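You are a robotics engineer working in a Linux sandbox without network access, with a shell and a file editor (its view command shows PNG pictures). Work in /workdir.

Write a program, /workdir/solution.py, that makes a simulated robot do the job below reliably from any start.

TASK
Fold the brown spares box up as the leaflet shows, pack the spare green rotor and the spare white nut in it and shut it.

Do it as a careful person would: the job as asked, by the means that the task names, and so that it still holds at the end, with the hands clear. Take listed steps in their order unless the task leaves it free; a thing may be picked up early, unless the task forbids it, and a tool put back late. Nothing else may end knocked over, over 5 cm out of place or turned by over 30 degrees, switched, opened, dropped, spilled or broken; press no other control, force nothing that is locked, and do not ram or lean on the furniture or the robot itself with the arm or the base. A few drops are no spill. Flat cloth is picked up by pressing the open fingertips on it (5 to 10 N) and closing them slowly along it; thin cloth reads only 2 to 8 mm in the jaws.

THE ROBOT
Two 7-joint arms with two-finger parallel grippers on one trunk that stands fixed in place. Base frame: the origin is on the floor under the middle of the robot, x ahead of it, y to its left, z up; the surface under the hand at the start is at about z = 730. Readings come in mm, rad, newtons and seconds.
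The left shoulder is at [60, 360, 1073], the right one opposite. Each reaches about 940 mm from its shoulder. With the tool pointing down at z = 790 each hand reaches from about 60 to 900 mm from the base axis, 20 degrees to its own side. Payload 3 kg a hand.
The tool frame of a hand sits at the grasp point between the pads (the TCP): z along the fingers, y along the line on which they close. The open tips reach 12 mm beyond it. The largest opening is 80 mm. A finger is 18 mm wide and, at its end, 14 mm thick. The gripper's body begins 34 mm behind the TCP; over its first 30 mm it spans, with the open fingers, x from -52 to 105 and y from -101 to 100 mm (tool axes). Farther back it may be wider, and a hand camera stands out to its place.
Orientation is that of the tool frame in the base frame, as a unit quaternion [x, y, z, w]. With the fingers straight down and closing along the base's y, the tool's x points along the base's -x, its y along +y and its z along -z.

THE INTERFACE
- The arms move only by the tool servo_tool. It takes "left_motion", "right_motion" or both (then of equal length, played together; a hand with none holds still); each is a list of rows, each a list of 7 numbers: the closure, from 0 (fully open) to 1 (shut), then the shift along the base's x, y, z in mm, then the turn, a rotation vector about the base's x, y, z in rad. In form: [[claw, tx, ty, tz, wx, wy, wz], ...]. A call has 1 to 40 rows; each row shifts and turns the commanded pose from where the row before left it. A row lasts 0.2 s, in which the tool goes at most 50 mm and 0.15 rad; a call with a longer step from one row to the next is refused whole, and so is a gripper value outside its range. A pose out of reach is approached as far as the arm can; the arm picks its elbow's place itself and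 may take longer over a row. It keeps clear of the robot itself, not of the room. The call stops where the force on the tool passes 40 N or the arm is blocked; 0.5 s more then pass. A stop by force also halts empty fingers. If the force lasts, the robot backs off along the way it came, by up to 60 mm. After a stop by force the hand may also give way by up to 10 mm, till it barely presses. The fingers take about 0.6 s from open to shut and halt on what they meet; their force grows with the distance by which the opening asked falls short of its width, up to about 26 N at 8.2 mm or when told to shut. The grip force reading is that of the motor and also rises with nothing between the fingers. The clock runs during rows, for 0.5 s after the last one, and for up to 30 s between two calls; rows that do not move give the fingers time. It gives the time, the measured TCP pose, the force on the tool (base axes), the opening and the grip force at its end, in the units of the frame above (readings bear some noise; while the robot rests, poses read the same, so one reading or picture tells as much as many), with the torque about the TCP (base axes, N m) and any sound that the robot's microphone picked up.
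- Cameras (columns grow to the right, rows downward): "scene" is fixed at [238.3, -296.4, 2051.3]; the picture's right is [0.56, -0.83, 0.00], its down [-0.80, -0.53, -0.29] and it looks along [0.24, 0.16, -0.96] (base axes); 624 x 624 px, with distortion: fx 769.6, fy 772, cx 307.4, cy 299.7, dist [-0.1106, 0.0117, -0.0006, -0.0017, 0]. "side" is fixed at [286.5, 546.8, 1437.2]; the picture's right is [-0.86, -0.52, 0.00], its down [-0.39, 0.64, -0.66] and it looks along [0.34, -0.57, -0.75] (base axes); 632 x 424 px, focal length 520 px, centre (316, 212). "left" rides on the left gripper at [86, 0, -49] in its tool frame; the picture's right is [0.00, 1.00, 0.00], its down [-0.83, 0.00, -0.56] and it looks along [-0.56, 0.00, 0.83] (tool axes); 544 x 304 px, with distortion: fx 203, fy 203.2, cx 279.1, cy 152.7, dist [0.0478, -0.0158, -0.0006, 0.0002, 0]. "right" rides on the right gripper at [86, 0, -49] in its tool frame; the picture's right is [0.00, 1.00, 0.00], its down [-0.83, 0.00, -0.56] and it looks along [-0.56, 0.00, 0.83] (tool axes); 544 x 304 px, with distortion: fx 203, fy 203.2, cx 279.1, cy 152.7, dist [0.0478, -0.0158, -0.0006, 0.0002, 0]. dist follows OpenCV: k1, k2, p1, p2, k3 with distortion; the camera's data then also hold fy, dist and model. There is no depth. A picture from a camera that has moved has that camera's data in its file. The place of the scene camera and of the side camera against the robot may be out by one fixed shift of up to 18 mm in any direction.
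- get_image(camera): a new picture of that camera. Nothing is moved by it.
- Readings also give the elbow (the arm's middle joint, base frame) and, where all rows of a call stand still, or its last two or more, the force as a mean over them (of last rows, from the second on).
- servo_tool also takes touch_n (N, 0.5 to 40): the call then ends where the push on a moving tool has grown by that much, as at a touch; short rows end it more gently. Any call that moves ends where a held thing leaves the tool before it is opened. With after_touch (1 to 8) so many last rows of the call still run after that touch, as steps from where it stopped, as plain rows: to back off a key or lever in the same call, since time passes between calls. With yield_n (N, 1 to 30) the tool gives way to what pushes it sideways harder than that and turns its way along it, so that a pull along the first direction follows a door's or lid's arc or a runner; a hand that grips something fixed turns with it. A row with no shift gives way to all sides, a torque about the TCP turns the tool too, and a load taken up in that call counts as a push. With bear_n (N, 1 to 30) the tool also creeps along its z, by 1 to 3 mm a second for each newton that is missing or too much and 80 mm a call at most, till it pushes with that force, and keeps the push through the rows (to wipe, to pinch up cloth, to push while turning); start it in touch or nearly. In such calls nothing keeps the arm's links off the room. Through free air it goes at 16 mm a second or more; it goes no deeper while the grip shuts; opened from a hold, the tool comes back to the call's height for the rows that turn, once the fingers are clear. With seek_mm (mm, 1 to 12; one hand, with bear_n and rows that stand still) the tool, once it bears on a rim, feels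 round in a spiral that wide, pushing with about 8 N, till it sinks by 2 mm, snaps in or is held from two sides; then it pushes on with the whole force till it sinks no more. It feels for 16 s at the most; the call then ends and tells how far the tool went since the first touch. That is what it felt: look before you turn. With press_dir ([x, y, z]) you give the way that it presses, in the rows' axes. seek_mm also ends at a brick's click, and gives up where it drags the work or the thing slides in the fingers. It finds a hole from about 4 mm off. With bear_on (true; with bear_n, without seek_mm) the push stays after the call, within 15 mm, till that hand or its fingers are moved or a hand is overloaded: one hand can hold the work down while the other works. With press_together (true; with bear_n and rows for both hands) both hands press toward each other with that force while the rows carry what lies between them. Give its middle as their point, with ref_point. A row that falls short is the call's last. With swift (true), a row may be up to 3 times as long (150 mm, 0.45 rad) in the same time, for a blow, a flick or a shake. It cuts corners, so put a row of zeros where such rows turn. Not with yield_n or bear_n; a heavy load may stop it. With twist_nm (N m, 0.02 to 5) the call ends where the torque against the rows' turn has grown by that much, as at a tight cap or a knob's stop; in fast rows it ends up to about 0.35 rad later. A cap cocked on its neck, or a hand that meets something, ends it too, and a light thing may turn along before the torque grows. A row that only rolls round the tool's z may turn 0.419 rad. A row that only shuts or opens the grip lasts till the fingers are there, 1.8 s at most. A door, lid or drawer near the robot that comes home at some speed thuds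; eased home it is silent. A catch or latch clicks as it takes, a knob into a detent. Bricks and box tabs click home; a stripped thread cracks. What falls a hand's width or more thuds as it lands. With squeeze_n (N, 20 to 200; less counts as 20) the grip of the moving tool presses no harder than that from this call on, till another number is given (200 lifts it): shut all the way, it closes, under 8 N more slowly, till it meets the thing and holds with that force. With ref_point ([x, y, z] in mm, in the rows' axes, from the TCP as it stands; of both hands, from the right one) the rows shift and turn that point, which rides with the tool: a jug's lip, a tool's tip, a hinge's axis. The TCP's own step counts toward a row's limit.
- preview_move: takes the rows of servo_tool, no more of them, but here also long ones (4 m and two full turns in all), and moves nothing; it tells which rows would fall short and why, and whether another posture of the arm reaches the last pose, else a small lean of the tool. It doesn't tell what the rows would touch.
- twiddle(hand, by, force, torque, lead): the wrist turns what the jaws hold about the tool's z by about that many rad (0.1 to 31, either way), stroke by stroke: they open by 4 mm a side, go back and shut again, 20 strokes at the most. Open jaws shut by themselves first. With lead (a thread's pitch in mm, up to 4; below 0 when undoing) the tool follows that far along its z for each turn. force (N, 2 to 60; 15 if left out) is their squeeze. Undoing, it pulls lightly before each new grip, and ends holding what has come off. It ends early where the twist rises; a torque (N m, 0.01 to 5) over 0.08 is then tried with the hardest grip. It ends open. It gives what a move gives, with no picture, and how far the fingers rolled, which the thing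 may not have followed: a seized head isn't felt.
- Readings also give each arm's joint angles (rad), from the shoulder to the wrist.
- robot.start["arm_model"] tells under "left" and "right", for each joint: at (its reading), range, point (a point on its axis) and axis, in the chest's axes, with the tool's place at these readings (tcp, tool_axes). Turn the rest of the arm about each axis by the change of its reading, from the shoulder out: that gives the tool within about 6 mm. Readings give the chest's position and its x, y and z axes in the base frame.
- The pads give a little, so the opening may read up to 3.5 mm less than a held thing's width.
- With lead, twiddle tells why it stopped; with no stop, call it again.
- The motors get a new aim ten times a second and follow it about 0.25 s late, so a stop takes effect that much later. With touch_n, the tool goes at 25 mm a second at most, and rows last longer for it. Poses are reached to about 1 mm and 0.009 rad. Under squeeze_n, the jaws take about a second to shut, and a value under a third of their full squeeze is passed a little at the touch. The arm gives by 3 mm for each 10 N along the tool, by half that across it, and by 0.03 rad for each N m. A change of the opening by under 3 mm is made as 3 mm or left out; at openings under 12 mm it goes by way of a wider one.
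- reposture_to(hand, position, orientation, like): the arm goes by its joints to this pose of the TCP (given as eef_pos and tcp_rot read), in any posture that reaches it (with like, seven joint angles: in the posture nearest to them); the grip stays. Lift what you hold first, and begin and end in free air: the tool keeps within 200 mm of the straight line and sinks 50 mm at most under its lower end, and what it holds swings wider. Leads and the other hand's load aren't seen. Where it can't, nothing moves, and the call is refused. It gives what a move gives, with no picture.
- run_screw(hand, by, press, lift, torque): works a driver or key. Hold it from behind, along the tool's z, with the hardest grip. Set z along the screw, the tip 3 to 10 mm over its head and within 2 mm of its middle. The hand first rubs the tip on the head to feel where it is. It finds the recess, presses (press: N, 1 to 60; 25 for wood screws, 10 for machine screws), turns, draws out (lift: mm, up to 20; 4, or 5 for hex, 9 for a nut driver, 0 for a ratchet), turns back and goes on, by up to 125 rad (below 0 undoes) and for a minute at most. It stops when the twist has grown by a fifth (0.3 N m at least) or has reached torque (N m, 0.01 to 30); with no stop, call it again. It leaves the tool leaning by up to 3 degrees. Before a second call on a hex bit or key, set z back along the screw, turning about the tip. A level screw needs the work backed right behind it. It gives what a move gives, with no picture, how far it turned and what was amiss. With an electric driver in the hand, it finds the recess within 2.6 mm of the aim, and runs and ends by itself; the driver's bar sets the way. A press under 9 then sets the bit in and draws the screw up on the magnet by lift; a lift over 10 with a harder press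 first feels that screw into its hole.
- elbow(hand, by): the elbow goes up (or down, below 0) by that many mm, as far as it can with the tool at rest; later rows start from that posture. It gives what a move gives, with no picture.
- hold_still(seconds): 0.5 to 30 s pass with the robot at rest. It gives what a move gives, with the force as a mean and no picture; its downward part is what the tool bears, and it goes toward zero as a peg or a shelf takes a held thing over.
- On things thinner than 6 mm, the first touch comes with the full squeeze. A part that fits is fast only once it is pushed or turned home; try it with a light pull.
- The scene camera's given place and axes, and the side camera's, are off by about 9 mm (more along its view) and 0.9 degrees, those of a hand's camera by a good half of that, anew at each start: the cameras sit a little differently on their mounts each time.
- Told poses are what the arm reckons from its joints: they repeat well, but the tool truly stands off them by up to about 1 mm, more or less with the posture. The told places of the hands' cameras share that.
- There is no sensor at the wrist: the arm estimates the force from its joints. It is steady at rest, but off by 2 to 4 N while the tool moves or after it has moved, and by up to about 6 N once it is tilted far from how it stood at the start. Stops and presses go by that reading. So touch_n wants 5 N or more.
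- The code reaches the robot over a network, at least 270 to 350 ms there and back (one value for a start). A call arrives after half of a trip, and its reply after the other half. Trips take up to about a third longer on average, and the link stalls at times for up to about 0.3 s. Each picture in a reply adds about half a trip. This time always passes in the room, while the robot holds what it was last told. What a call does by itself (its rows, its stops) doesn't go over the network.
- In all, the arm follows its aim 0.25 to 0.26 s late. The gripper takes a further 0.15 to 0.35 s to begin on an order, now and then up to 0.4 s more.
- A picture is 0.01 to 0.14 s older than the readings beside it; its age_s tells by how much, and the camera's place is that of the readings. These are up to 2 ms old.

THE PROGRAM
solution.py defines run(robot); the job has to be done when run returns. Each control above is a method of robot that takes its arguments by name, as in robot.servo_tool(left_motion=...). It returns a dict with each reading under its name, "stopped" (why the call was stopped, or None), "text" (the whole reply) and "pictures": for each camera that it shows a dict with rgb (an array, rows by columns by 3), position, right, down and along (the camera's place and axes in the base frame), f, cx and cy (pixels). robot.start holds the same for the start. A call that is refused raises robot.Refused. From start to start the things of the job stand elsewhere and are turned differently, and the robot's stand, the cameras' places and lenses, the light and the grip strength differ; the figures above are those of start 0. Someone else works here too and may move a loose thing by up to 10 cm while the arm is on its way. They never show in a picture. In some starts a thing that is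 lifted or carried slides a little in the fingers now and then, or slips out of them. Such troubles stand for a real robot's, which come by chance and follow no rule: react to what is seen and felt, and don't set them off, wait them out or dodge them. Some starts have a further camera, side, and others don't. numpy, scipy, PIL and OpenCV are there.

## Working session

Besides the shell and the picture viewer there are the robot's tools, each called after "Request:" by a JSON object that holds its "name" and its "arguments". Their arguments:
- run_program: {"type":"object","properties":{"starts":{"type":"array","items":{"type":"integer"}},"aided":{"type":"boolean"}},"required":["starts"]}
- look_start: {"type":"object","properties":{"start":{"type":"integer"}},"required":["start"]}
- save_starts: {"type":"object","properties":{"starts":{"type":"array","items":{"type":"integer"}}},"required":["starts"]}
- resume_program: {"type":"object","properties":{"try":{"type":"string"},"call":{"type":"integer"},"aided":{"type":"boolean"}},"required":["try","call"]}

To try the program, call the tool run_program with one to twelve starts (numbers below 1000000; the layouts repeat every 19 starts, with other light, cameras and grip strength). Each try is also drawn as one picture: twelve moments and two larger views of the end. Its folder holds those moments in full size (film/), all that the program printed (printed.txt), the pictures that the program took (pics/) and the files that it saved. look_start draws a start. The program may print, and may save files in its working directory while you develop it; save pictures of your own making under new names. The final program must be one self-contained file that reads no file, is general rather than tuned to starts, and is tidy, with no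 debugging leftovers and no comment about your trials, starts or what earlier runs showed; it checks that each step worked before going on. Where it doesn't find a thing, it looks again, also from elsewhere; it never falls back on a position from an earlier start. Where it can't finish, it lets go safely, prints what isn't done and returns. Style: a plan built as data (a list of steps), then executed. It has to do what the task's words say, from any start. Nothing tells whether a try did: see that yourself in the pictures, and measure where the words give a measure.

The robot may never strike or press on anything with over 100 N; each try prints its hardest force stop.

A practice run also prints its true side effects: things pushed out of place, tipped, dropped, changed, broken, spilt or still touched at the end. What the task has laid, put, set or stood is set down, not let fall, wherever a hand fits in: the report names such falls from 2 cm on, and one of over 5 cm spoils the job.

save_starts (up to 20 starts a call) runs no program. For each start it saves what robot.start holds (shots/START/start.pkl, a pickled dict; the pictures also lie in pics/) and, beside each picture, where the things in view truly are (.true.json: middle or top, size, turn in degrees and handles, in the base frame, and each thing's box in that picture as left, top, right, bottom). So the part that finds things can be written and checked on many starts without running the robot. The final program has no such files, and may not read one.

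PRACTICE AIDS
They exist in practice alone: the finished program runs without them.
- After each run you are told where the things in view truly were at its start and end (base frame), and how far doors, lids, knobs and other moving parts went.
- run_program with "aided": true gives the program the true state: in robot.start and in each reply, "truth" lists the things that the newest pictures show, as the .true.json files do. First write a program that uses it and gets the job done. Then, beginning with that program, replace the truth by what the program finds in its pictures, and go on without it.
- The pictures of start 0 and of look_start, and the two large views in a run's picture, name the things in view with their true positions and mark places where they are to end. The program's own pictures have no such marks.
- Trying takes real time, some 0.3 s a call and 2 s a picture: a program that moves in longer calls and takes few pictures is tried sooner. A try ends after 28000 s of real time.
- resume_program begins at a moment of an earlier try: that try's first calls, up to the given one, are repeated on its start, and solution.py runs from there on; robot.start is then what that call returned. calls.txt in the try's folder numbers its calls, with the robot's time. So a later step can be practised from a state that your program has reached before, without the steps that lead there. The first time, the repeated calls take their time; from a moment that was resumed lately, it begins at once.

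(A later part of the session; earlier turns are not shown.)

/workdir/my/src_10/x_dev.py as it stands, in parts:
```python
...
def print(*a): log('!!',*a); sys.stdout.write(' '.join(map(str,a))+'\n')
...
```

```bash
cd /workdir && python3 -c "
from PIL import Image
p='runs/146_start94/pics/'
ims=[Image.open(p+n).convert('RGB') for n in ('319_left.png','320_right.png','340_left.png','341_right.png')]
W,H=ims[0].size
o=Image.new('RGB',(2*W,2*H))
for i,m in enumerate(ims): o.paste(m,((i%2)*W,(i//2)*H))
o.save('my/end94.png')" && sed -n 860,1270p solution.py
```

```text
def slide(job, home):
    """Take the box by a wall that stands and move it to where it lies square and has room."""
    if job.box.angles['front wall'] > 75:
        hand, grip, wide = 'right', tip((0, -85.5, 32), tool(180)), 34
    else:
        hand = near_side_hands(job.box)[0]
        grip, wide = tip((-96.5, 20 * OUTWARD[hand], 26), own(hand)), 60
    job.take_wall(hand, grip, wide)
    way = [Box(*place) for place in between([(box.x, box.y, box.yaw) for box in (job.box, home)], 6)]
    job.arms.play({hand: [box.carry(grip) for box in way]}, step=15, swing=0.06)
    job.box = home
    job.leave_wall(hand, grip, wide)


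def fold_side(job, s):
    """The holder's palm must stay clear of the side that is swept over and of the one that already stands."""
    if s == NEAR:
        worker, holder = near_side_hands(job.box)
        job.pin(holder, (55, 28 * OUTWARD[holder], CARD), own(holder, 16), at=(TIP_HALF_WIDTH, 0), brace=(s, 0))
    else:
        worker = 'right'
        job.pin('left', (-76, 30, CARD), tool(), brace=(s, 0))
    edge = Edge(job, worker, (96.5 * s, (20 if s == NEAR else 45) * OUTWARD[worker]), (s, 0), 48.5, own(worker, 12))
    edge.lift(job.box.angles[f'{END[s]} side'])
    edge.crease[1] = 45 * OUTWARD[worker]
    edge.sweep(176, dig=2, last_step=0.9)


# The way of the finger tips (u, v, z) round the far back ear; the other ears' are its mirror images.
EAR_SWING = [(128, 82, 34), (126, 120, 33), (110, 138, 31), (89, 143, 30), (70, 130, 30), (62, 113, 32), (61, 99, 36),
             (58, 88, 38), (54, 73, 38), (58, 55, 35), (68, 50, 35), (77, 50, 35)]
EAR_RELEASE = [(68, 50, 35), (58, 55, 35), (52, 73, 35), (55, 99, 35), (58, 125, 35), (60, 132, 90)]


def turn_ears(job, where, enough=80):
    """Push each ear right round, so that it comes back to square; the fingers rise to keep its tip off the crease."""
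    (worker, holder), toward = (HANDS, 1) if where == 'back' else (HANDS[::-1], -1)
    if job.box.angles['front wall'] > 75:
        job.pin(holder, (0, -86, 51), own(holder, 10), force=15)
    else:
        job.pin(holder, (0, -toward * 124, CARD), own(holder), 60, force=17)
    for s in (NEAR, FAR):
        if job.box.angles[f'{END[s]} {where} ear'] < enough:
            swing, release = ([tip((s * u, toward * v, z), own(worker)) for u, v, z in way]
                              for way in (EAR_SWING, EAR_RELEASE))
            job.reach(worker, swing[0])
            job.go(worker, *swing[1:], step=12, restarts=0)
            job.go(worker, *release, step=15)


TAB_U = 50


def astride(v, z, opening=44, face='inner', lean=0):
    """The jaws across the front wall, placed by a face of the finger on the lid's side or by the other finger."""
    side = np.sign(nose(tool(180), (0, 1))[1])
    offset = {'outer': opening / 2 + FINGER, 'inner': opening / 2, 'other': -opening / 2}[face]
    return tip((TAB_U, v, z), tool(180, lean), opening, (0, side * offset))


def behind(wall, top, inner, below=5, back=0, opening=44):
    """The back of a finger on the inner wall, so far below its edge."""
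    steep = wall + top + inner < 90
    place = front_chain(wall, top, inner, 49.5) - (0, below) if steep else front_chain(wall, top, inner, 49.5 - below)
    return astride(*(place + 2 * np.array([cos(wall), -sin(wall)]) - (back, 0)), opening, 'outer')


def lift_inner_wall(job):
    """Raise the flat strip by the friction on its edge and bend it up from below; tells the folds it keeps."""
    edge = Edge(job, 'right', (0, -89), (0, -1), 105, tool(180))
    found = edge.engage() + 105
    rise = (5.5, 0), (5.5, 6), (5.5, 13), (6.5, 26), (12, 42), (19, 54)
    edge.go(*[(found - push, edge.floor + z) for push, z in rise], step=10)
    edge.go((111, 54), (111, 8), step=15)
    start = astride(-200, 3, face='outer')
    job.go('right', start._replace(opening=0), *pause(start), step=15)
    under = (-189, edge.floor + 0.6), (-188, 9), (-186, 19)
    job.go('right', *[astride(v, z, face='outer') for v, z in under], step=6)
    job.go('right', *[behind(*folds) for folds in ((15, 12, 10), (21, 19, 14), (26, 32, 14), (24, 48, 14))], step=10)
    return 6, 22


def crease_front_wall(job, wall, top):
    """Push the inner wall upright, take it by its edge and lead the front wall up; tells the folds they keep."""
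    v, z = front_chain(wall, top, 0, 49.5)
    way = [(v, max(z - 12, 12))] + [place for place in ((-176, 40), (-160, 53), (-137, 60)) if place[0] > v + 8]
    job.reach('right', astride(v - 16, way[0][1], 60, 'other'))
    job.go('right', *[astride(*place, 60, 'other') for place in way], step=10)
    job.go('right', *[astride(*way[-1], opening, 'other') for opening in (50, 40, 30, 20, 12)])
    arc = [astride(-90 - 48 * cos(a), 60 + 48 * (sin(a) - sin(20)) + 4 * (a > 20), 0) for a in range(20, 71, 10)]
    job.go('right', *pause(arc[0]), *arc, step=4, squeeze_n=20)
    job.go('right', *pause(arc[-1]._replace(opening=44)))
    return 28, 27


def push_front_wall_over(job, wall, top):
    """Push the wall up against the sides and the inner wall over, and walk that finger out to its edge."""
    rise = between([(wall, top, 0, 14), (90, min(top + 10, 78), 8, 16)], 4)
    over = between([rise[-1], (90, 79, 12, 7)], 3)
    job.reach('right', behind(wall, top, 0, 14, back=25, opening=64))
    job.go('right', *[behind(*place, opening=64) for place in ((wall, top, 0, 14), *rise, *over)], step=8)
    job.go('right', astride(-47, 44, 62), astride(-43, 36, 57), step=4)


def gather_front_wall(job):
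    """Stand a wall that is creased all through up again, and come down on the inner wall."""
    job.reach('right', astride(-142, 24, 80, 'other', lean=30))
    job.go('right', astride(-115, 27, 80, 'other', lean=30), astride(-93, 42, 80, 'other', lean=30), step=8)
    job.go('right', *[astride(-93, 42, opening, 'other', lean=30) for opening in (70, 60, 52, 52)])
    job.go('right', astride(-95, 34, 51, 'other'), step=6)


def seat_front_wall(job, hand, loose):
    """With the fingers loose on both sides of the wall, the palm presses its top square."""
    job.press(hand, loose._replace(position=loose.position - (0, 0, 2)), 36)
    job.go(hand, loose, step=5)


def lock_front_wall(job):
    """A pinch brings the tabs to their slots, one finger keeps them there, and the palm clicks them in."""
    pinched, loose = (tip((TAB_U, -85.5, 8), tool(180), opening) for opening in (0, 22))
    job.go('right', astride(-46, 29, 50), astride(-50, 22, 42), step=4, restarts=4)
    closing = (-53, 15, 39), (-56, 10, 36), (-61, 6, 30), (-68, 6.5, 22), (-75, 7.5, 13)
    job.go('right', *[astride(*place) for place in closing], step=3, restarts=4)
    for squeeze in (2.6, 3.5, 1.8):
        job.go('right', *pause(pinched))
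        if not job.arms.holds('right'):
            raise Trouble('the fingers missed the wall')
        outside = job.felt('right')[1] - job.arms.opening('right') / 2
        job.press('right', pinched, 27)
        bearing = job.aim('right')._replace(opening=loose.opening)
        job.go('right', *[raised(bearing, bearing.position[2] + rise) for rise in (1, 1.2, 1.4, 1.6)])
        against = astride(outside + 3 * CARD - squeeze, 8, loose.opening)
        job.go('right', loose, against, step=3)
        job.press('right', against, 32)
        job.go('right', against, loose, step=5)
        if job.arms.clicks:
            return seat_front_wall(job, 'right', loose)


def roll_front_wall(job):
    """Roll the front wall over the ears, from however far it is creased by now."""
    job.pin('left', (-17, 120, CARD), tool(), force=23, brace=(0, -1))
    wall, top = job.box.angles['front wall'], job.box.angles['wall top'] + job.box.angles['inner wall']
    if wall + top < 22:
        wall, top = lift_inner_wall(job)
    if wall < 20:
        wall, top = crease_front_wall(job, wall, top)
    try:
        if wall > 38 and top > 72:
            gather_front_wall(job)
        else:
            push_front_wall_over(job, wall, top)
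        lock_front_wall(job)
    finally:
        wide = job.aim('right')._replace(opening=78)
        job.go('right', *pause(wide), raised(wide, CRUISE), step=20)


def rolled(angle, opening=0.0):
    """The left hand on the front wall, with the tray rolled up by this angle about the back wall's crease."""
    grip, crease, roll = tip((0, -85.5, 32), tool(), opening), np.array([0, 89, CARD / 2]), turn('x', -angle)
    return Pose(crease + (0, 0, sin(angle)) + roll.apply(grip.position - crease), roll * grip.rotation, opening)


def fold_back_wall(job):
    """Roll the tray up by its front wall, so that the table folds the back wall against the sides, and lower it."""
    def roll_to(angle):
        now = -job.aim('left').rotation.as_euler('yxz', degrees=True)[1]
        job.go('left', *map(rolled, np.linspace(now, angle, 2 + int(abs(angle - now) / 4))[1:]), step=16, squeeze_n=20)

    job.park_right(SEARCH[1])
    job.take_wall('left', rolled(0), 34)
    try:
        roll_to(48)
        jaws_prised_open = job.arms.opening('left') > DOUBLE_WALL + 0.8
        if not jaws_prised_open:
            roll_to(87)
    finally:
        roll_to(0 if job.arms.holds('left') else 20)
    loose = tip((0, -85.5, 8), tool(), 22)
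    job.go('left', *pause(rolled(0, loose.opening)), loose, step=8)
    seat_front_wall(job, 'left', loose)
    if jaws_prised_open:
        job.look({'back wall': 0, 'lid': 8})
        turn_ears(job, 'back', enough=180)
        raise Trouble('a back ear was in the way')


def pin_lid(job, u, brace):
    """Press the lid, which the creased back wall holds up, down along its arc and pin it."""
    hold = dict(rotation=own('right', 18), opening=70, at=(TIP_HALF_WIDTH, 0))
    way = [tip((u, *lid_chain(wall, 0, 33, -CARD / 2)), **hold)
           for wall in np.linspace(job.box.angles['back wall'] + 8, 6, 5)]
    job.reach('right', way[0])
    job.go('right', *way, step=10)
    job.bear_down('right', (u, 170, CARD), brace=brace, **hold)


def fold_wing(job, s):
    pin_lid(job, -15 * s, (s, 0))
    edge = Edge(job, 'left', (92 * s, 268), (s, 0), 41, own('left', 12))
    edge.lift(job.box.angles[f'{END[s]} wing'])
    edge.sweep(172, dig=4)


def fold_flap(job):
    """The flap is left short of square: its spring against the front wall is what keeps the lid shut."""
    pin_lid(job, 0, (0, 1))
    edge = Edge(job, 'left', (0, 305.6), (0, 1), 40.4, tool())
    edge.lift(job.box.angles['flap'])
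    edge.rotation, edge.lowest = own('left', 12), 6
    edge.sweep(128, dig=2)


Spare = namedtuple('Spare', 'name likeness seen_at width height grip place')
ROTOR = Spare('rotor', rotor_likeness, 26, 32, 24, 11, (-27, 0))
NUT = Spare('nut', nut_likeness, 15, 28, 18, 11, (56, 0))


def pack(job, spare):
    """Feel for the spare's top, take it by its sides and set it down in the box."""
    seen = job.find(spare)
    hand, found, wide = 'right', job.box.from_base(seen), spare.width + 22

    def pose(z, opening=0.0):
        return tip((*found[:2], z), turn('z', -job.box.yaw) * picking(seen), opening)

    def inside(z):
        return tip((*spare.place, z), tool(-20))
    job.reach(hand, pose(spare.height + 18))
    if not job.arms.touch(hand, 22):
        raise Trouble(f'the {spare.name} is not where it was seen')
    top = job.felt(hand)[2]
    job.go(hand, pose(top + 8), pose(top + 8, wide), pose(top - spare.grip, wide), step=8)
    job.go(hand, *pause(pose(top - spare.grip), 3), squeeze_n=20)
    if abs(job.arms.opening(hand) - spare.width) > 10:
        raise Trouble(f'the fingers missed the {spare.name}')
    down = CARD + spare.height - spare.grip
    try:
        job.go(hand, pose(down + 62), inside(down + 62), inside(down + 12), step=20, squeeze_n=20)
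    finally:
        if job.arms.holds(hand):
            job.arms.touch(hand, 78)
    loose = job.aim(hand)._replace(opening=spare.width + 10)
    job.go(hand, loose, raised(loose, 80), step=15)


FLAP_SAFE_FORCE = 14


def on_lid(wall, lid, along=115, off=CARD / 2):
    """The shut left hand on the lid's outer face."""
    rotation = own('left', np.interp(wall + lid, (115, 150), (40, 18)))
    corner = TIP_HALF_WIDTH * abs(rotation.apply([1, 0, 0]) @ (0, sin(wall + lid), -cos(wall + lid)))
    return tip((30, *lid_chain(wall, lid, along, off + corner)), rotation)


def push_lid_over(job, wall, lid):
    """Push from behind till the back wall stands; a lid that is creased already has to be pushed near its hinge.

    Tells the lid's fold, and how far the box will give way to the left hand once the right one has let go of it.
    """
    if lid < 20:
        job.pin('right', (-15, -86, 51), own('right', 25), 60, at=(TIP_HALF_WIDTH, 0), force=20, tuck=30)
        way = [(35, 20, 145), (50, 25, 138), (65, 30, 130), (80, 33, 125), (88, 35, 125)]
        way, give = [(wall, lid, 150)] + [place for place in way if sum(place[:2]) > min(wall + lid + 10, 120)], 16
    else:
        job.reach('right', tip((-15, -96, 42), own('right', 30), 60, at=(-TIP_HALF_WIDTH, 0)), tuck=30)
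        way, give = [(wall, lid, 22), (90, lid + 8, 20), (92, 50, 30), (92, 52, 60), (92, 53, 115)], 6
    job.go('left', tip((0, 340, 200), own('left', 20)), on_lid(wall, lid, way[0][2] + 45, 30), on_lid(*way[0], 22))
    job.go('left', *[on_lid(*place) for place in between(way, 3)], step=14)
    return way[-1][1], give


def on_flap(v, z):
    """The right hand's fingers on the flap's outer face, above the front wall."""
    return tip((-15, v, z), own('right', 25), 60, at=(-TIP_HALF_WIDTH, 0))


def lower_lid(job, *places, **options):
    """Both hands together; a place is the lid's fold and (v, z) of the fingers on the flap."""
    job.go_both({'left': [on_lid(90, lid) for lid, _, _ in places], 'right': [on_flap(v, z) for _, v, z in places]},
                restarts=0, **options)


def turn_flap_in(job, lid, give, lead=13):
    """The right hand lets go of the box and turns the flap in, by so many mm more than it needs to clear the wall."""
    held = job.aim('right')
    job.go('right', raised(held, held.position[2] + 18), on_flap(-136, 70), step=10)
    job.box = job.box.moved(0, lead - give, 0)
    job.go('left', *[on_lid(90, a) for a in (41, 45, 51, 55, 61, 65, 68, 72) if a > lid], step=10, restarts=0)
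    job.go('right', on_flap(-74, 70), step=8, restarts=0)
    lower_lid(job, (76, -74, 65), (79, -77, 62), step=5)


def free_flap(job, lid):
    """Push a flap that stands on the wall off it, while the left hand holds the box by bearing on the lid."""
    job.reach('right', on_flap(-115, 66), tuck=30)
    job.reach('left', on_lid(90, lid - 5))
    job.press('left', on_lid(90, lid - 1), 13)
    job.go('right', on_flap(-72, 62), step=4, restarts=0)


def shut_lid(job):
    """The lid follows the fingers down as they leave the flap, and stops at a touch rather than crush it."""
    wall, lid = job.box.angles['back wall'], job.box.angles['lid']
    if wall + lid < 171:
        if wall + lid < 161:
            turn_flap_in(job, *push_lid_over(job, wall, lid))
        else:
            free_flap(job, wall + lid - 90)
        lower_lid(job, (81.5, -88, 62), (83, -104, 64), step=3, touch_n=FLAP_SAFE_FORCE)
        job.go('right', on_flap(-115, 90), step=10)
    else:
        job.reach('left', on_lid(90, 74))
    job.go('left', *[on_lid(90, a) for a in (84, 87, 90, 92)], step=3, restarts=0, touch_n=FLAP_SAFE_FORCE)
    job.go('left', raised(job.aim('left'), 90), step=5)
# ----------------------------------------------------------------------------------------------- the plan

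Step = namedtuple('Step', 'name action room folds check', defaults=(None, {}, lambda job: True))
Fold = namedtuple('Fold', 'least usual most')

BLANK = (-138, 150, -191, 346)
SIDE_ROOM = room(428, BLANK, (150, 243, -150, 10))
FRONT_ROOM = room(440, BLANK, (150, 180, -225, -30), (-12, 12, -230, -191), (38, 62, -272, -191))
TRAY_AND_LID = (-125, 135, -95, 380)
BACK_ROOM = room(470, BLANK, (135, 180, 30, 225))
FAR_WING_ROOM = room(490, TRAY_AND_LID, (135, 245, 216, 375))
NEAR_WING_ROOM = room(522, TRAY_AND_LID)
LID_ROOM = room(490, TRAY_AND_LID)

RAISED, SPLAYED, SQUARE, TUCKABLE = Fold(80, 90, 110), Fold(-70, -38, 30), Fold(78, 90, 105), Fold(52, 68, 125)
HIDDEN = Fold(45, 90, 125)
SPRUNG_BACK = {'back wall': Fold(12, 28, 125), 'lid': Fold(-15, -2, 125)}

PLAN = [
    Step('stand the near side up', partial(fold_side, s=NEAR), None,
         {'near side': RAISED, 'near front ear': SPLAYED, 'near back ear': SPLAYED}),
    Step('stand the far side up', partial(fold_side, s=FAR), SIDE_ROOM,
         {'far side': RAISED, 'far front ear': SPLAYED, 'far back ear': SPLAYED}),
    Step('turn the back ears in', partial(turn_ears, where='back'), BACK_ROOM,
         {'near back ear': SQUARE, 'far back ear': SQUARE}),
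    Step('turn the front ears in', partial(turn_ears, where='front'), FRONT_ROOM,
         {'near front ear': SQUARE, 'far front ear': SQUARE}),
    Step('roll the front wall over the ears', roll_front_wall, FRONT_ROOM,
         {'front wall': SQUARE, 'wall top': HIDDEN, 'inner wall': HIDDEN, 'near side': SQUARE, 'far side': SQUARE,
          'near front ear': HIDDEN, 'far front ear': HIDDEN}, check=lambda job: job.arms.clicks > 0),
    Step('fold the back wall', fold_back_wall, FAR_WING_ROOM, SPRUNG_BACK, check=lambda job: job.box.lid_slope > 20),
    Step('bend the far wing up', partial(fold_wing, s=FAR), FAR_WING_ROOM, {**SPRUNG_BACK, 'far wing': SQUARE}),
    Step('bend the near wing up', partial(fold_wing, s=NEAR), NEAR_WING_ROOM, {**SPRUNG_BACK, 'near wing': SQUARE}),
    Step('bend the flap up', fold_flap, LID_ROOM, {**SPRUNG_BACK, 'flap': TUCKABLE}),
    Step('pack the rotor', partial(pack, spare=ROTOR), check=lambda job: job.packed(ROTOR)),
    Step('pack the nut', partial(pack, spare=NUT), check=lambda job: job.packed(NUT)),
    Step('shut the lid', shut_lid, None, {'back wall': Fold(80, 89, 100), 'lid': Fold(82, 92, 105)},
         check=lambda job: job.box.lid_slope > 177),
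]
TRIES = 5


def make_room(job, steps):
    """Slide the box if it lies askew or the first of these steps would be cramped; the later ones have a say."""
    def cost(home):
        first, *later = (max(job.eyes.crowding(needed, home), -12) for needed in rooms)
        off_centre = np.hypot(home.x - 510, home.y - 20)
        return first + sum(6 if lack > -3 else 0.1 * lack for lack in later) + 0.01 * off_centre
    rooms = list({id(step.room): step.room for step in steps if step.room}.values())
    home = min((Box(x, y, 0, job.box.angles) for x in range(420, 615, 5) for y in range(-35, 125, 5)), key=cost)
    bearable = max(0, job.eyes.crowding(rooms[0], home) + 6)
    for _ in range(3):
        if abs(job.box.yaw) < 6 and job.eyes.crowding(rooms[0], job.box) <= bearable:
            return
        slide(job, home)
        job.look({})


def done(job, step):
    return all(fold.least <= job.box.angles[name] <= fold.most for name, fold in step.folds.items()) and step.check(job)


def carry_out(job, steps):
    """Do the first of these steps, and again if the pictures don't show it done."""
    step = steps[0]
    for _ in range(TRIES):
        try:
            if step.room:
                make_room(job, steps)
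            step.action(job)
        except Trouble as trouble:
            print(f'While trying to {step.name}: {trouble}')
        job.look({name: fold.usual for name, fold in step.folds.items()})
        if done(job, step):
            return
    raise Trouble(f'could not {step.name}')


def run(robot):
    job, steps = Job(robot), list(PLAN)
    try:
        job.survey()
        while steps:
            carry_out(job, steps)
            steps.pop(0)
        print('The box is folded, packed and shut.')
    except Trouble as trouble:
        if job.box:
            with suppress(Trouble):
                job.lift_off()
        print(f'Stopped: {trouble}. Not done: {"; ".join(step.name for step in steps)}.')
```

View /workdir/my/end94.png

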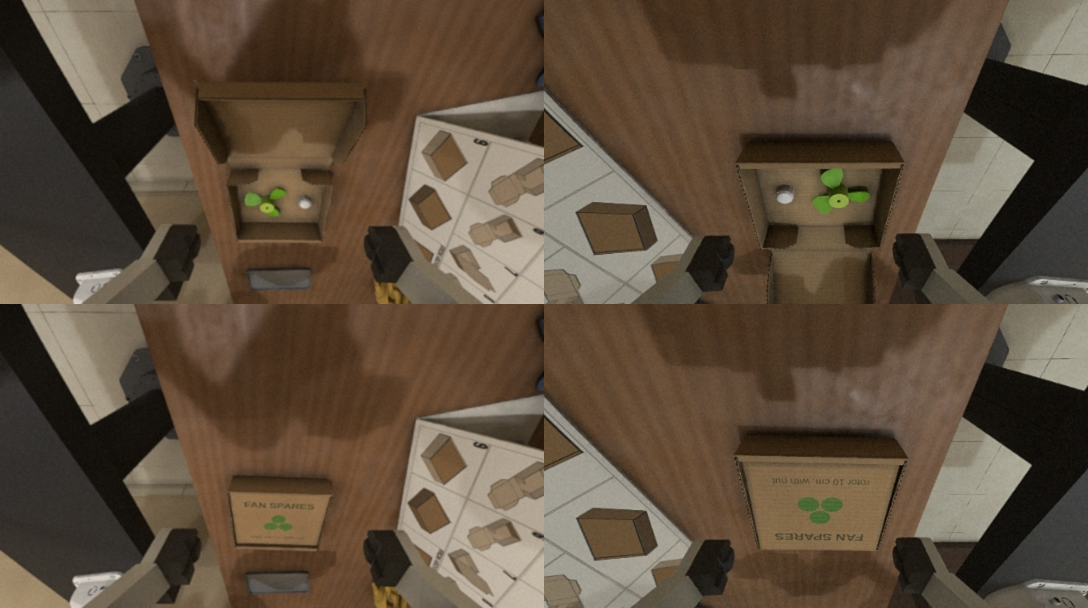

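```bash
cd /workdir && printf '\n\n' >> src/d_steps.py && python3 build.py a_head b_arms c_vision d_steps e_plan && diff solution.py my/final_146.py; python3 -c "import solution; print('ok')"; python3 -m pyflakes solution.py 2>&1 | head -5; cp solution.py my/final_147.py
```

```text
1179,1180d1178
< 
< 
ok
python3.13: No module named pyflakes
```

Request:
{"name": "run_program", "arguments": {"starts": [96,97,98,99,100,101]}}

```text
start 96: the program ran to its end; ended at 752 s after 311 calls; force stops 0; side effects: none; picture: runs/147_start96/film.png
truly, at the start (base frame, mm): brown spares box middle [505.0, -36.0, 731.0], turned -20.0 degrees; spare green rotor middle [533.0, -379.0, 746.0], turned 158.0 degrees; brown spares box inside top [505.0, -35.0, 733.0], turned -20.0 degrees; spare white nut middle [612.0, -324.0, 743.0], turned 128.0 degrees; grey tray middle [563.0, -363.0, 735.0], turned 128.0 degrees; brown spares box inner wall middle [448.0, -194.0, 731.0], turned to 0.0 degrees (shut 90.0, open 0.0); brown spares box right front ear middle [580.0, -185.0, 731.0], turned to -0.0 degrees (shut 90.0, open 0.0); brown spares box wall top middle [457.0, -169.0, 731.0], turned to -0.0 degrees (shut 90.0, open 0.0); brown spares box back wall middle [542.0, 70.0, 731.0], turned to -0.0 degrees (shut 90.0, open 0.0); brown spares box right back ear middle [656.0, 30.0, 731.0], turned to 0.0 degrees (shut 90.0, open 0.0); brown spares box front wall middle [467.0, -143.0, 731.0], turned to -0.0 degrees (shut 90.0, open 0.0); brown spares box right side middle [618.0, -77.0, 731.0], turned to 0.0 degrees (shut 90.0, open 0.0); brown spares box lid middle [579.0, 172.0, 731.0], turned to 0.0 degrees (shut 90.0, open 0.0); brown spares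 box right lid wing middle [684.0, 138.0, 731.0], turned to 0.0 degrees (shut 90.0, open 0.0); brown spares box left back ear middle [429.0, 110.0, 731.0], turned to 0.0 degrees (shut 90.0, open 0.0); brown spares box left side middle [391.0, 4.0, 731.0], turned to 0.0 degrees (shut 90.0, open 0.0)
truly, at the end (base frame, mm): brown spares box middle [531.0, 11.0, 731.0], turned -2.0 degrees; spare green rotor middle [499.0, 10.0, 745.0], turned -155.0 degrees; brown spares box inside top [531.0, 13.0, 733.0], turned -2.0 degrees; spare white nut middle [586.0, 11.0, 742.0], turned 154.0 degrees; brown spares box wall top middle [528.0, -75.0, 780.0], turned to 90.6 degrees (shut 90.0, open 0.0); brown spares box front wall middle [528.0, -78.0, 756.0], turned to 89.4 degrees (shut 90.0, open 0.0); brown spares box inner wall middle [528.0, -71.0, 756.0], turned to 88.6 degrees (shut 90.0, open 0.0); brown spares box lid flap middle [529.0, -67.0, 755.0], turned to 85.6 degrees (shut 90.0, open 0.0); brown spares box right front ear middle [596.0, -77.0, 756.0], turned to 89.6 degrees (shut 90.0, open 0.0); brown spares box left front ear middle [461.0, -73.0, 756.0], turned to 89.6 degrees (shut 90.0, open 0.0); brown spares box lid middle [531.0, 18.0, 777.0], turned to 94.1 degrees (shut 90.0, open 0.0); brown spares box right lid wing middle [623.0, 13.0, 758.0], turned to 90.9 degrees (shut 90.0, open 0.0); brown spares box right side middle [628.0, 8.0, 756.0], turned to 89.5 degrees (shut 90.0, open 0.0); brown spares box left lid wing middle [439.0, 18.0, 758.0], turned to 91.3 degrees (shut 90.0, open 0.0); brown spares box left side middle [434.0, 14.0, 756.0], turned to 89.5 degrees (shut 90.0, open 0.0); brown spares box back wall middle [533.0, 101.0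, 756.0], turned to 87.6 degrees (shut 90.0, open 0.0)
truly, parts that move: brown spares box inner wall turns from 90 (shut) to 0 (open) degrees: 0 at the start, -0.8 to 112.7 on the way, 88.6 at the end; brown spares box right front ear turns from 90 (shut) to 0 (open) degrees: -0 at the start, -77.3 to 165.8 on the way, 89.6 at the end; brown spares box wall top turns from 90 (shut) to 0 (open) degrees: -0 at the start, -0.9 to 90.6 on the way, 90.6 at the end; brown spares box back wall turns from 90 (shut) to 0 (open) degrees: -0 at the start, -0.2 to 90.5 on the way, 87.6 at the end; brown spares box right back ear turns from 90 (shut) to 0 (open) degrees: 0 at the start, -77.3 to 168.5 on the way, 89.5 at the end; brown spares box front wall turns from 90 (shut) to 0 (open) degrees: -0 at the start, -0 to 92.4 on the way, 89.4 at the end; brown spares box right side turns from 90 (shut) to 0 (open) degrees: 0 at the start, 0 to 160.7 on the way, 89.5 at the end; brown spares box lid turns from 90 (shut) to 0 (open) degrees: 0 at the start, -1.2 to 94.1 on the way, 94.1 at the end
The box is folded, packed and shut.

start 97: the program ran to its end; ended at 740 s after 311 calls; force stops 0; side effects: none; picture: runs/147_start97/film.png
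truly, at the start (base frame, mm): brown spares box middle [535.0, -1.0, 731.0], turned 5.0 degrees; spare green rotor middle [594.0, -281.0, 746.0], turned -38.0 degrees; brown spares box inside top [534.0, 1.0, 733.0], turned 5.0 degrees; spare white nut middle [504.0, -312.0, 743.0], turned -68.0 degrees; brown spares box back wall middle [525.0, 112.0, 731.0], turned to -0.0 degrees (shut 90.0, open 0.0); brown spares box left back ear middle [405.0, 102.0, 731.0], turned to 0.0 degrees (shut 90.0, open 0.0); brown spares box left side middle [414.0, -11.0, 731.0], turned to 0.0 degrees (shut 90.0, open 0.0); brown spares box lid middle [516.0, 220.0, 731.0], turned to 0.0 degrees (shut 90.0, open 0.0); brown spares box left lid wing middle [406.0, 214.0, 731.0], turned to 0.0 degrees (shut 90.0, open 0.0); brown spares box right back ear middle [645.0, 122.0, 731.0], turned to 0.0 degrees (shut 90.0, open 0.0); brown spares box right side middle [655.0, 9.0, 731.0], turned to 0.0 degrees (shut 90.0, open 0.0); brown spares box front wall middle [544.0, -114.0, 731.0], turned to -0.0 degrees (shut 90.0, open 0.0); brown spares box left front ear middle [424.0, -125.0, 731.0], turned to -0.0 degrees (shut 90.0, open 0.0); grey tray middle [561.0, -289.0, 735.0], turned -68.0 degrees; brown spares box wall top middle [546.0, -141.0, 731.0], turned to -0.0 degrees (shut 90.0, open 0.0); brown spares box right lid wing middle [626.0, 232.0, 731.0], turned to 0.0 degrees (shut 90.0, open 0.0)
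truly, at the end (base frame, mm): brown spares box middle [531.0, 7.0, 731.0], turned -1.0 degrees; spare green rotor middle [510.0, 8.0, 745.0], turned -28.0 degrees; brown spares box inside top [531.0, 9.0, 733.0], turned -1.0 degrees; spare white nut middle [589.0, 9.0, 742.0], turned -45.0 degrees; brown spares box wall top middle [529.0, -79.0, 780.0], turned to 90.2 degrees (shut 90.0, open 0.0); brown spares box front wall middle [529.0, -82.0, 756.0], turned to 89.4 degrees (shut 90.0, open 0.0); brown spares box inner wall middle [529.0, -75.0, 756.0], turned to 89.0 degrees (shut 90.0, open 0.0); brown spares box lid flap middle [529.0, -70.0, 753.0], turned to 85.2 degrees (shut 90.0, open 0.0); brown spares box right front ear middle [596.0, -80.0, 756.0], turned to 89.6 degrees (shut 90.0, open 0.0); brown spares box left front ear middle [461.0, -77.0, 756.0], turned to 89.6 degrees (shut 90.0, open 0.0); brown spares box lid middle [531.0, 14.0, 776.0], turned to 94.5 degrees (shut 90.0, open 0.0); brown spares box right lid wing middle [623.0, 9.0, 757.0], turned to 91.1 degrees (shut 90.0, open 0.0); brown spares box right side middle [627.0, 5.0, 756.0], turned to 89.7 degrees (shut 90.0, open 0.0); brown spares box left lid wing middle [439.0, 14.0, 757.0], turned to 91.4 degrees (shut 90.0, open 0.0); brown spares box left side middle [434.0, 10.0, 756.0], turned to 89.7 degrees (shut 90.0, open 0.0); grey tray middle [561.0, -289.0, 735.0], turned -68.0 degrees
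truly, parts that move: brown spares box back wall turns from 90 (shut) to 0 (open) degrees: -0 at the start, -0.2 to 90.5 on the way, 87.7 at the end; brown spares box left back ear turns from 90 (shut) to 0 (open) degrees: 0 at the start, -78.9 to 169.1 on the way, 89.4 at the end; brown spares box left side turns from 90 (shut) to 0 (open) degrees: 0 at the start, 0 to 161.6 on the way, 89.7 at the end; brown spares box lid turns from 90 (shut) to 0 (open) degrees: 0 at the start, -1.3 to 94.5 on the way, 94.5 at the end; brown spares box left lid wing turns from 90 (shut) to 0 (open) degrees: 0 at the start, 0 to 172 on the way, 91.4 at the end; brown spares box right back ear turns from 90 (shut) to 0 (open) degrees: 0 at the start, -77.5 to 166.9 on the way, 89.4 at the end; brown spares box right side turns from 90 (shut) to 0 (open) degrees: 0 at the start, 0 to 160.7 on the way, 89.7 at the end; brown spares box front wall turns from 90 (shut) to 0 (open) degrees: -0 at the start, -0 to 91.4 on the way, 89.4 at the end
The box is folded, packed and shut.

start 98: the program ran to its end; ended at 725 s after 310 calls; force stops 0; side effects: none; picture: runs/147_start98/film.png
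truly, at the start (base frame, mm): brown spares box middle [588.0, -4.0, 731.0], turned 2.0 degrees; spare green rotor middle [538.0, -287.0, 746.0], turned 46.0 degrees; brown spares box inside top [588.0, -3.0, 733.0], turned 2.0 degrees; spare white nut middle [558.0, -381.0, 743.0], turned 16.0 degrees; brown spares box left back ear middle [463.0, 104.0, 731.0], turned to 0.0 degrees (shut 90.0, open 0.0); brown spares box left side middle [467.0, -9.0, 731.0], turned to 0.0 degrees (shut 90.0, open 0.0); brown spares box back wall middle [584.0, 109.0, 731.0], turned to -0.0 degrees (shut 90.0, open 0.0); brown spares box left lid wing middle [469.0, 216.0, 731.0], turned to 0.0 degrees (shut 90.0, open 0.0); grey tray middle [541.0, -321.0, 735.0], turned 16.0 degrees; brown spares box lid middle [579.0, 217.0, 731.0], turned to 0.0 degrees (shut 90.0, open 0.0); brown spares box left front ear middle [472.0, -124.0, 731.0], turned to -0.0 degrees (shut 90.0, open 0.0); brown spares box front wall middle [593.0, -118.0, 731.0], turned to -0.0 degrees (shut 90.0, open 0.0); brown spares box right back ear middle [704.0, 113.0, 731.0], turned to 0.0 degrees (shut 90.0, open 0.0); brown spares box wall top middle [594.0, -145.0, 731.0], turned to -0.0 degrees (shut 90.0, open 0.0); brown spares box right side middle [709.0, 0.0, 731.0], turned to 0.0 degrees (shut 90.0, open 0.0); brown spares box inner wall middle [595.0, -172.0, 731.0], turned to -0.0 degrees (shut 90.0, open 0.0)
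truly, at the end (base frame, mm): brown spares box middle [552.0, 42.0, 731.0], turned -3.0 degrees; spare green rotor middle [528.0, 51.0, 745.0], turned 57.0 degrees; brown spares box inside top [552.0, 44.0, 733.0], turned -3.0 degrees; spare white nut middle [609.0, 40.0, 742.0], turned 61.0 degrees; brown spares box wall top middle [548.0, -44.0, 779.0], turned to 91.0 degrees (shut 90.0, open 0.0); brown spares box front wall middle [548.0, -47.0, 756.0], turned to 89.4 degrees (shut 90.0, open 0.0); brown spares box inner wall middle [548.0, -40.0, 756.0], turned to 88.2 degrees (shut 90.0, open 0.0); brown spares box lid flap middle [548.0, -35.0, 753.0], turned to 85.1 degrees (shut 90.0, open 0.0); brown spares box right front ear middle [615.0, -47.0, 756.0], turned to 89.6 degrees (shut 90.0, open 0.0); brown spares box left front ear middle [480.0, -40.0, 756.0], turned to 89.6 degrees (shut 90.0, open 0.0); brown spares box lid middle [553.0, 49.0, 776.0], turned to 94.6 degrees (shut 90.0, open 0.0); brown spares box right lid wing middle [644.0, 42.0, 757.0], turned to 90.9 degrees (shut 90.0, open 0.0); brown spares box right side middle [649.0, 37.0, 756.0], turned to 89.6 degrees (shut 90.0, open 0.0); brown spares box left lid wing middle [461.0, 52.0, 757.0], turned to 90.7 degrees (shut 90.0, open 0.0); brown spares box left side middle [456.0, 47.0, 756.0], turned to 89.6 degrees (shut 90.0, open 0.0); brown spares box back wall middle [557.0, 132.0, 756.0], turned to 87.6 degrees (shut 90.0, open 0.0)
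truly, parts that move: brown spares box left back ear turns from 90 (shut) to 0 (open) degrees: 0 at the start, -78.9 to 169.4 on the way, 89.5 at the end; brown spares box left side turns from 90 (shut) to 0 (open) degrees: 0 at the start, 0 to 161.6 on the way, 89.6 at the end; brown spares box back wall turns from 90 (shut) to 0 (open) degrees: -0 at the start, -0.2 to 90.5 on the way, 87.6 at the end; brown spares box left lid wing turns from 90 (shut) to 0 (open) degrees: 0 at the start, 0 to 172 on the way, 90.7 at the end; brown spares box lid turns from 90 (shut) to 0 (open) degrees: 0 at the start, -1.2 to 94.6 on the way, 94.6 at the end; brown spares box left front ear turns from 90 (shut) to 0 (open) degrees: -0 at the start, -78.9 to 167.9 on the way, 89.6 at the end; brown spares box front wall turns from 90 (shut) to 0 (open) degrees: -0 at the start, -0 to 91.5 on the way, 89.4 at the end; brown spares box right back ear turns from 90 (shut) to 0 (open) degrees: 0 at the start, -77.1 to 167.8 on the way, 89.5 at the end
While trying to shut the lid: stopped in row 7 (left hand): the force on the tool changed by as much as was asked; the commanded pose now lies on the row's line, as far along as the tool got
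The box is folded, packed and shut.

start 99: the program ran to its end; ended at 857 s after 353 calls; force stops 3, the hardest at 40 N; side effects: none; picture: runs/147_start99/film.png
truly, at the start (base frame, mm): brown spares box middle [476.0, 54.0, 731.0], turned -15.0 degrees; spare green rotor middle [496.0, -352.0, 746.0], turned -2.0 degrees; brown spares box inside top [476.0, 56.0, 733.0], turned -15.0 degrees; spare white nut middle [441.0, -430.0, 743.0], turned -32.0 degrees; grey tray middle [474.0, -377.0, 735.0], turned -32.0 degrees; brown spares box right back ear middle [621.0, 132.0, 731.0], turned to 0.0 degrees (shut 90.0, open 0.0); brown spares box right lid wing middle [641.0, 243.0, 731.0], turned to 0.0 degrees (shut 90.0, open 0.0); brown spares box right side middle [592.0, 23.0, 731.0], turned to 0.0 degrees (shut 90.0, open 0.0); spares box leaflet middle [798.0, -57.0, 863.0], turned -90.0 degrees; brown spares box back wall middle [505.0, 164.0, 731.0], turned to -0.0 degrees (shut 90.0, open 0.0); brown spares box lid middle [533.0, 268.0, 731.0], turned to 0.0 degrees (shut 90.0, open 0.0); brown spares box lid flap middle [560.0, 368.0, 731.0], turned to 0.0 degrees (shut 90.0, open 0.0); brown spares box right front ear middle [563.0, -88.0, 731.0], turned to -0.0 degrees (shut 90.0, open 0.0); blue shorts middle [852.0, 383.0, 763.0], its own corners (two of the hem, then the upper outer ends) [[904.0, 374.0, 731.0], [899.0, 491.0, 731.0], [791.0, 506.0, 733.0], [764.0, 356.0, 733.0]], the middle of its top edge [835.0, 461.0, 731.0], 18% lying open; brown spares box left lid wing middle [427.0, 300.0, 731.0], turned to 0.0 degrees (shut 90.0, open 0.0); brown spares box left back ear middle [389.0, 194.0, 731.0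], turned to 0.0 degrees (shut 90.0, open 0.0)
truly, at the end (base frame, mm): brown spares box middle [531.0, 4.0, 731.0], turned -2.0 degrees; spare green rotor middle [509.0, 11.0, 745.0], turned 38.0 degrees; brown spares box inside top [531.0, 5.0, 733.0], turned -2.0 degrees; spare white nut middle [587.0, 5.0, 742.0], turned 33.0 degrees; brown spares box wall top middle [528.0, -82.0, 780.0], turned to 90.1 degrees (shut 90.0, open 0.0); brown spares box front wall middle [528.0, -86.0, 756.0], turned to 89.4 degrees (shut 90.0, open 0.0); brown spares box inner wall middle [528.0, -78.0, 756.0], turned to 89.0 degrees (shut 90.0, open 0.0); brown spares box lid flap middle [528.0, -74.0, 754.0], turned to 86.0 degrees (shut 90.0, open 0.0); brown spares box right front ear middle [595.0, -85.0, 756.0], turned to 89.6 degrees (shut 90.0, open 0.0); brown spares box left front ear middle [460.0, -80.0, 756.0], turned to 89.6 degrees (shut 90.0, open 0.0); brown spares box lid middle [531.0, 10.0, 776.0], turned to 93.9 degrees (shut 90.0, open 0.0); brown spares box right lid wing middle [623.0, 4.0, 758.0], turned to 91.0 degrees (shut 90.0, open 0.0); brown spares box right side middle [628.0, 0.0, 756.0], turned to 89.5 degrees (shut 90.0, open 0.0); brown spares box left lid wing middle [440.0, 11.0, 758.0], turned to 91.2 degrees (shut 90.0, open 0.0); brown spares box left side middle [434.0, 7.0, 756.0], turned to 89.5 degrees (shut 90.0, open 0.0); brown spares box back wall middle [534.0, 94.0, 756.0], turned to 88.3 degrees (shut 90.0, open 0.0)
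truly, parts that move: brown spares box right back ear turns from 90 (shut) to 0 (open) degrees: 0 at the start, -78.5 to 167.8 on the way, 89.5 at the end; brown spares box right lid wing turns from 90 (shut) to 0 (open) degrees: 0 at the start, 0 to 172 on the way, 91 at the end; brown spares box right side turns from 90 (shut) to 0 (open) degrees: 0 at the start, 0 to 161 on the way, 89.5 at the end; brown spares box back wall turns from 90 (shut) to 0 (open) degrees: -0 at the start, -0.2 to 90.5 on the way, 88.3 at the end; brown spares box lid turns from 90 (shut) to 0 (open) degrees: 0 at the start, -1.2 to 93.9 on the way, 93.9 at the end; brown spares box lid flap turns from 90 (shut) to 0 (open) degrees: 0 at the start, 0 to 133.5 on the way, 86 at the end; brown spares box right front ear turns from 90 (shut) to 0 (open) degrees: -0 at the start, -78.6 to 168.7 on the way, 89.6 at the end; brown spares box left lid wing turns from 90 (shut) to 0 (open) degrees: 0 at the start, 0 to 172 on the way, 91.2 at the end
While trying to bend the near wing up: stopped in row 1 (left hand): the force on the tool passed its limit at 40 N (the readings are from after the stop); the commanded pose is now the measured one
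While trying to pack the rotor: stopped in row 5 (right hand): the held thing left the tool; the commanded pose is now the measured one
The box is folded, packed and shut.

start 100: the program ran to its end; ended at 754 s after 319 calls; force stops 1, the hardest at 40 N; side effects: none; picture: runs/147_start100/film.png
truly, at the start (base frame, mm): brown spares box middle [422.0, -3.0, 731.0], turned -21.0 degrees; spare green rotor middle [435.0, -359.0, 746.0], turned 50.0 degrees; brown spares box inside top [423.0, -1.0, 733.0], turned -21.0 degrees; spare white nut middle [461.0, -451.0, 743.0], turned 20.0 degrees; brown spares box right side middle [534.0, -47.0, 731.0], turned to 0.0 degrees (shut 90.0, open 0.0); spares box leaflet middle [800.0, -19.0, 863.0], turned -82.0 degrees; brown spares box right back ear middle [575.0, 58.0, 731.0], turned to 0.0 degrees (shut 90.0, open 0.0); grey tray middle [440.0, -393.0, 735.0], turned 20.0 degrees; brown spares box right front ear middle [492.0, -154.0, 731.0], turned to -0.0 degrees (shut 90.0, open 0.0); brown spares box back wall middle [463.0, 102.0, 731.0], turned to -0.0 degrees (shut 90.0, open 0.0); brown spares box right lid wing middle [607.0, 165.0, 731.0], turned to 0.0 degrees (shut 90.0, open 0.0); brown spares box front wall middle [381.0, -108.0, 731.0], turned to -0.0 degrees (shut 90.0, open 0.0); brown spares box inner wall middle [361.0, -159.0, 731.0], turned to 0.0 degrees (shut 90.0, open 0.0); brown spares box lid middle [503.0, 203.0, 731.0], turned to 0.0 degrees (shut 90.0, open 0.0); brown spares box wall top middle [371.0, -134.0, 731.0], turned to -0.0 degrees (shut 90.0, open 0.0); brown spares box left side middle [310.0, 41.0, 731.0], turned to 0.0 degrees (shut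 90.0, open 0.0)
truly, at the end (base frame, mm): brown spares box middle [532.0, 8.0, 731.0], turned -1.0 degrees; spare green rotor middle [506.0, 18.0, 745.0], turned 92.0 degrees; brown spares box inside top [532.0, 10.0, 733.0], turned -1.0 degrees; spare white nut middle [589.0, 9.0, 742.0], turned 90.0 degrees; brown spares box wall top middle [530.0, -78.0, 780.0], turned to 90.5 degrees (shut 90.0, open 0.0); brown spares box front wall middle [530.0, -81.0, 756.0], turned to 89.4 degrees (shut 90.0, open 0.0); brown spares box inner wall middle [530.0, -74.0, 756.0], turned to 88.7 degrees (shut 90.0, open 0.0); brown spares box lid flap middle [530.0, -69.0, 754.0], turned to 85.3 degrees (shut 90.0, open 0.0); brown spares box right front ear middle [598.0, -79.0, 756.0], turned to 89.6 degrees (shut 90.0, open 0.0); brown spares box left front ear middle [463.0, -76.0, 756.0], turned to 89.6 degrees (shut 90.0, open 0.0); brown spares box lid middle [532.0, 16.0, 777.0], turned to 94.4 degrees (shut 90.0, open 0.0); brown spares box right lid wing middle [624.0, 11.0, 758.0], turned to 90.6 degrees (shut 90.0, open 0.0); brown spares box right side middle [629.0, 6.0, 756.0], turned to 89.6 degrees (shut 90.0, open 0.0); brown spares box left lid wing middle [441.0, 15.0, 758.0], turned to 90.7 degrees (shut 90.0, open 0.0); brown spares box left side middle [436.0, 11.0, 756.0], turned to 89.6 degrees (shut 90.0, open 0.0); brown spares box back wall middle [534.0, 99.0, 756.0], turned to 87.5 degrees (shut 90.0, open 0.0)
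truly, parts that move: brown spares box right side turns from 90 (shut) to 0 (open) degrees: 0 at the start, 0 to 160.9 on the way, 89.6 at the end; brown spares box right back ear turns from 90 (shut) to 0 (open) degrees: 0 at the start, -78.1 to 167.9 on the way, 89.5 at the end; brown spares box right front ear turns from 90 (shut) to 0 (open) degrees: -0 at the start, -78.2 to 165.9 on the way, 89.6 at the end; brown spares box back wall turns from 90 (shut) to 0 (open) degrees: -0 at the start, -0.2 to 90.5 on the way, 87.5 at the end; brown spares box right lid wing turns from 90 (shut) to 0 (open) degrees: 0 at the start, 0 to 172 on the way, 90.6 at the end; brown spares box front wall turns from 90 (shut) to 0 (open) degrees: -0 at the start, -0 to 91.4 on the way, 89.4 at the end; brown spares box inner wall turns from 90 (shut) to 0 (open) degrees: 0 at the start, -1.7 to 109.1 on the way, 88.7 at the end; brown spares box lid turns from 90 (shut) to 0 (open) degrees: 0 at the start, -1.2 to 94.4 on the way, 94.4 at the end
The box is folded, packed and shut.

start 101: the program ran to its end; ended at 773 s after 327 calls; force stops 0; side effects: none; picture: runs/147_start101/film.png
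truly, at the start (base frame, mm): brown spares box middle [511.0, 92.0, 731.0], turned -6.0 degrees; spare green rotor middle [403.0, -259.0, 746.0], turned 165.0 degrees; brown spares box inside top [511.0, 93.0, 733.0], turned -6.0 degrees; spare white nut middle [475.0, -195.0, 743.0], turned 135.0 degrees; brown spares box back wall middle [522.0, 204.0, 731.0], turned to -0.0 degrees (shut 90.0, open 0.0); brown spares box left back ear middle [402.0, 216.0, 731.0], turned to 0.0 degrees (shut 90.0, open 0.0); brown spares box lid middle [533.0, 312.0, 731.0], turned to 0.0 degrees (shut 90.0, open 0.0); brown spares box right back ear middle [642.0, 191.0, 731.0], turned to 0.0 degrees (shut 90.0, open 0.0); brown spares box left lid wing middle [424.0, 326.0, 731.0], turned to 0.0 degrees (shut 90.0, open 0.0); brown spares box left side middle [391.0, 104.0, 731.0], turned to 0.0 degrees (shut 90.0, open 0.0); grey tray middle [431.0, -239.0, 735.0], turned 135.0 degrees; brown spares box right lid wing middle [644.0, 304.0, 731.0], turned to 0.0 degrees (shut 90.0, open 0.0); brown spares box right side middle [631.0, 79.0, 731.0], turned to 0.0 degrees (shut 90.0, open 0.0); brown spares box lid flap middle [544.0, 415.0, 731.0], turned to 0.0 degrees (shut 90.0, open 0.0); brown spares box front wall middle [499.0, -21.0, 731.0], turned to -0.0 degrees (shut 90.0, open 0.0); brown spares box left front ear middle [379.0, -10.0, 731.0], turned to -0.0 degrees (shut 90.0, open 0.0)
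truly, at the end (base frame, mm): brown spares box middle [534.0, -2.0, 731.0], turned -3.0 degrees; spare green rotor middle [498.0, 7.0, 745.0], turned 168.0 degrees; brown spares box inside top [534.0, 0.0, 733.0], turned -3.0 degrees; spare white nut middle [589.0, 7.0, 742.0], turned 134.0 degrees; brown spares box wall top middle [530.0, -88.0, 780.0], turned to 89.2 degrees (shut 90.0, open 0.0); brown spares box front wall middle [530.0, -91.0, 756.0], turned to 89.4 degrees (shut 90.0, open 0.0); brown spares box inner wall middle [530.0, -84.0, 756.0], turned to 90.0 degrees (shut 90.0, open 0.0); brown spares box lid flap middle [530.0, -80.0, 753.0], turned to 86.4 degrees (shut 90.0, open 0.0); brown spares box right front ear middle [597.0, -91.0, 756.0], turned to 89.6 degrees (shut 90.0, open 0.0); brown spares box left front ear middle [462.0, -85.0, 756.0], turned to 89.6 degrees (shut 90.0, open 0.0); brown spares box lid middle [534.0, 4.0, 776.0], turned to 93.5 degrees (shut 90.0, open 0.0); brown spares box right lid wing middle [625.0, -2.0, 757.0], turned to 91.0 degrees (shut 90.0, open 0.0); brown spares box right side middle [630.0, -6.0, 756.0], turned to 89.7 degrees (shut 90.0, open 0.0); brown spares box left lid wing middle [442.0, 6.0, 757.0], turned to 91.1 degrees (shut 90.0, open 0.0); brown spares box left side middle [437.0, 3.0, 756.0], turned to 89.8 degrees (shut 90.0, open 0.0); grey tray middle [431.0, -239.0, 735.0], turned 135.0 degrees
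truly, parts that move: brown spares box back wall turns from 90 (shut) to 0 (open) degrees: -0 at the start, -0.2 to 90.5 on the way, 88.7 at the end; brown spares box left back ear turns from 90 (shut) to 0 (open) degrees: 0 at the start, -78.9 to 169.9 on the way, 89.5 at the end; brown spares box lid turns from 90 (shut) to 0 (open) degrees: 0 at the start, -1.2 to 93.5 on the way, 93.5 at the end; brown spares box right back ear turns from 90 (shut) to 0 (open) degrees: 0 at the start, -78 to 167.6 on the way, 89.5 at the end; brown spares box left lid wing turns from 90 (shut) to 0 (open) degrees: 0 at the start, 0 to 172 on the way, 91.1 at the end; brown spares box left side turns from 90 (shut) to 0 (open) degrees: 0 at the start, 0 to 161.7 on the way, 89.8 at the end; brown spares box right lid wing turns from 90 (shut) to 0 (open) degrees: 0 at the start, 0 to 172 on the way, 91 at the end; brown spares box right side turns from 90 (shut) to 0 (open) degrees: 0 at the start, 0 to 160.9 on the way, 89.7 at the end
The box is folded, packed and shut.
```

```bash
cd /workdir; for s in 99 100; do echo == $s; wc -l runs/147_start$s/calls.txt; grep -n -i -E "stop|force|left the" runs/147_start$s/calls.txt | cut -c1-220 | head -20; done; head -5 runs/147_start99/calls.txt | cut -c1-200; ls runs/147_start99/film; cat B; ls my | head -60
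```

```text
== 99
353 runs/147_start99/calls.txt
== 100
319 runs/147_start100/calls.txt
1 3.8 s reposture_to
2 7.1 s reposture_to
3 7.5 s get_image
4 8.1 s get_image
5 11.9 s reposture_to
00_0s.png
01_27s.png
02_77s.png
03_104s.png
04_146s.png
05_190s.png
06_277s.png
07_344s.png
08_496s.png
09_613s.png
10_804s.png
11_857s.png
#!/bin/bash
cd /workdir && python3 build.py a_head b_arms c_vision d_steps e_plan dev x_dev "$@" && python3 -c "import solution"
A
C
D
E
E2
G
K
L
P
S
T
T2
V
a.png
b.png
before_tidy.py
cal.pkl
cal.py
chain.py
chroma.py
close_v1.py
close_v2.py
ds.py
end94.png
final_132.py
final_146.py
final_147.py
gap.py
homes.py
lay.py
leaf0.png
leaf1.png
leaf2.png
leaf3.png
leaf4.png
leaf5.png
leaf6.png
leaf7.png
leaf8.png
leafs.png
looks.py
o4.py
old_sol.py
ortho.py
ortho2.py
ortho3.py
post.py
reach.py
refit.py
rooms.py
same.py
sc0.png
sc1.png
scenes0.png
scenes1.png
scenes2.png
show.py
spots.py
spots2.py
src_0
```

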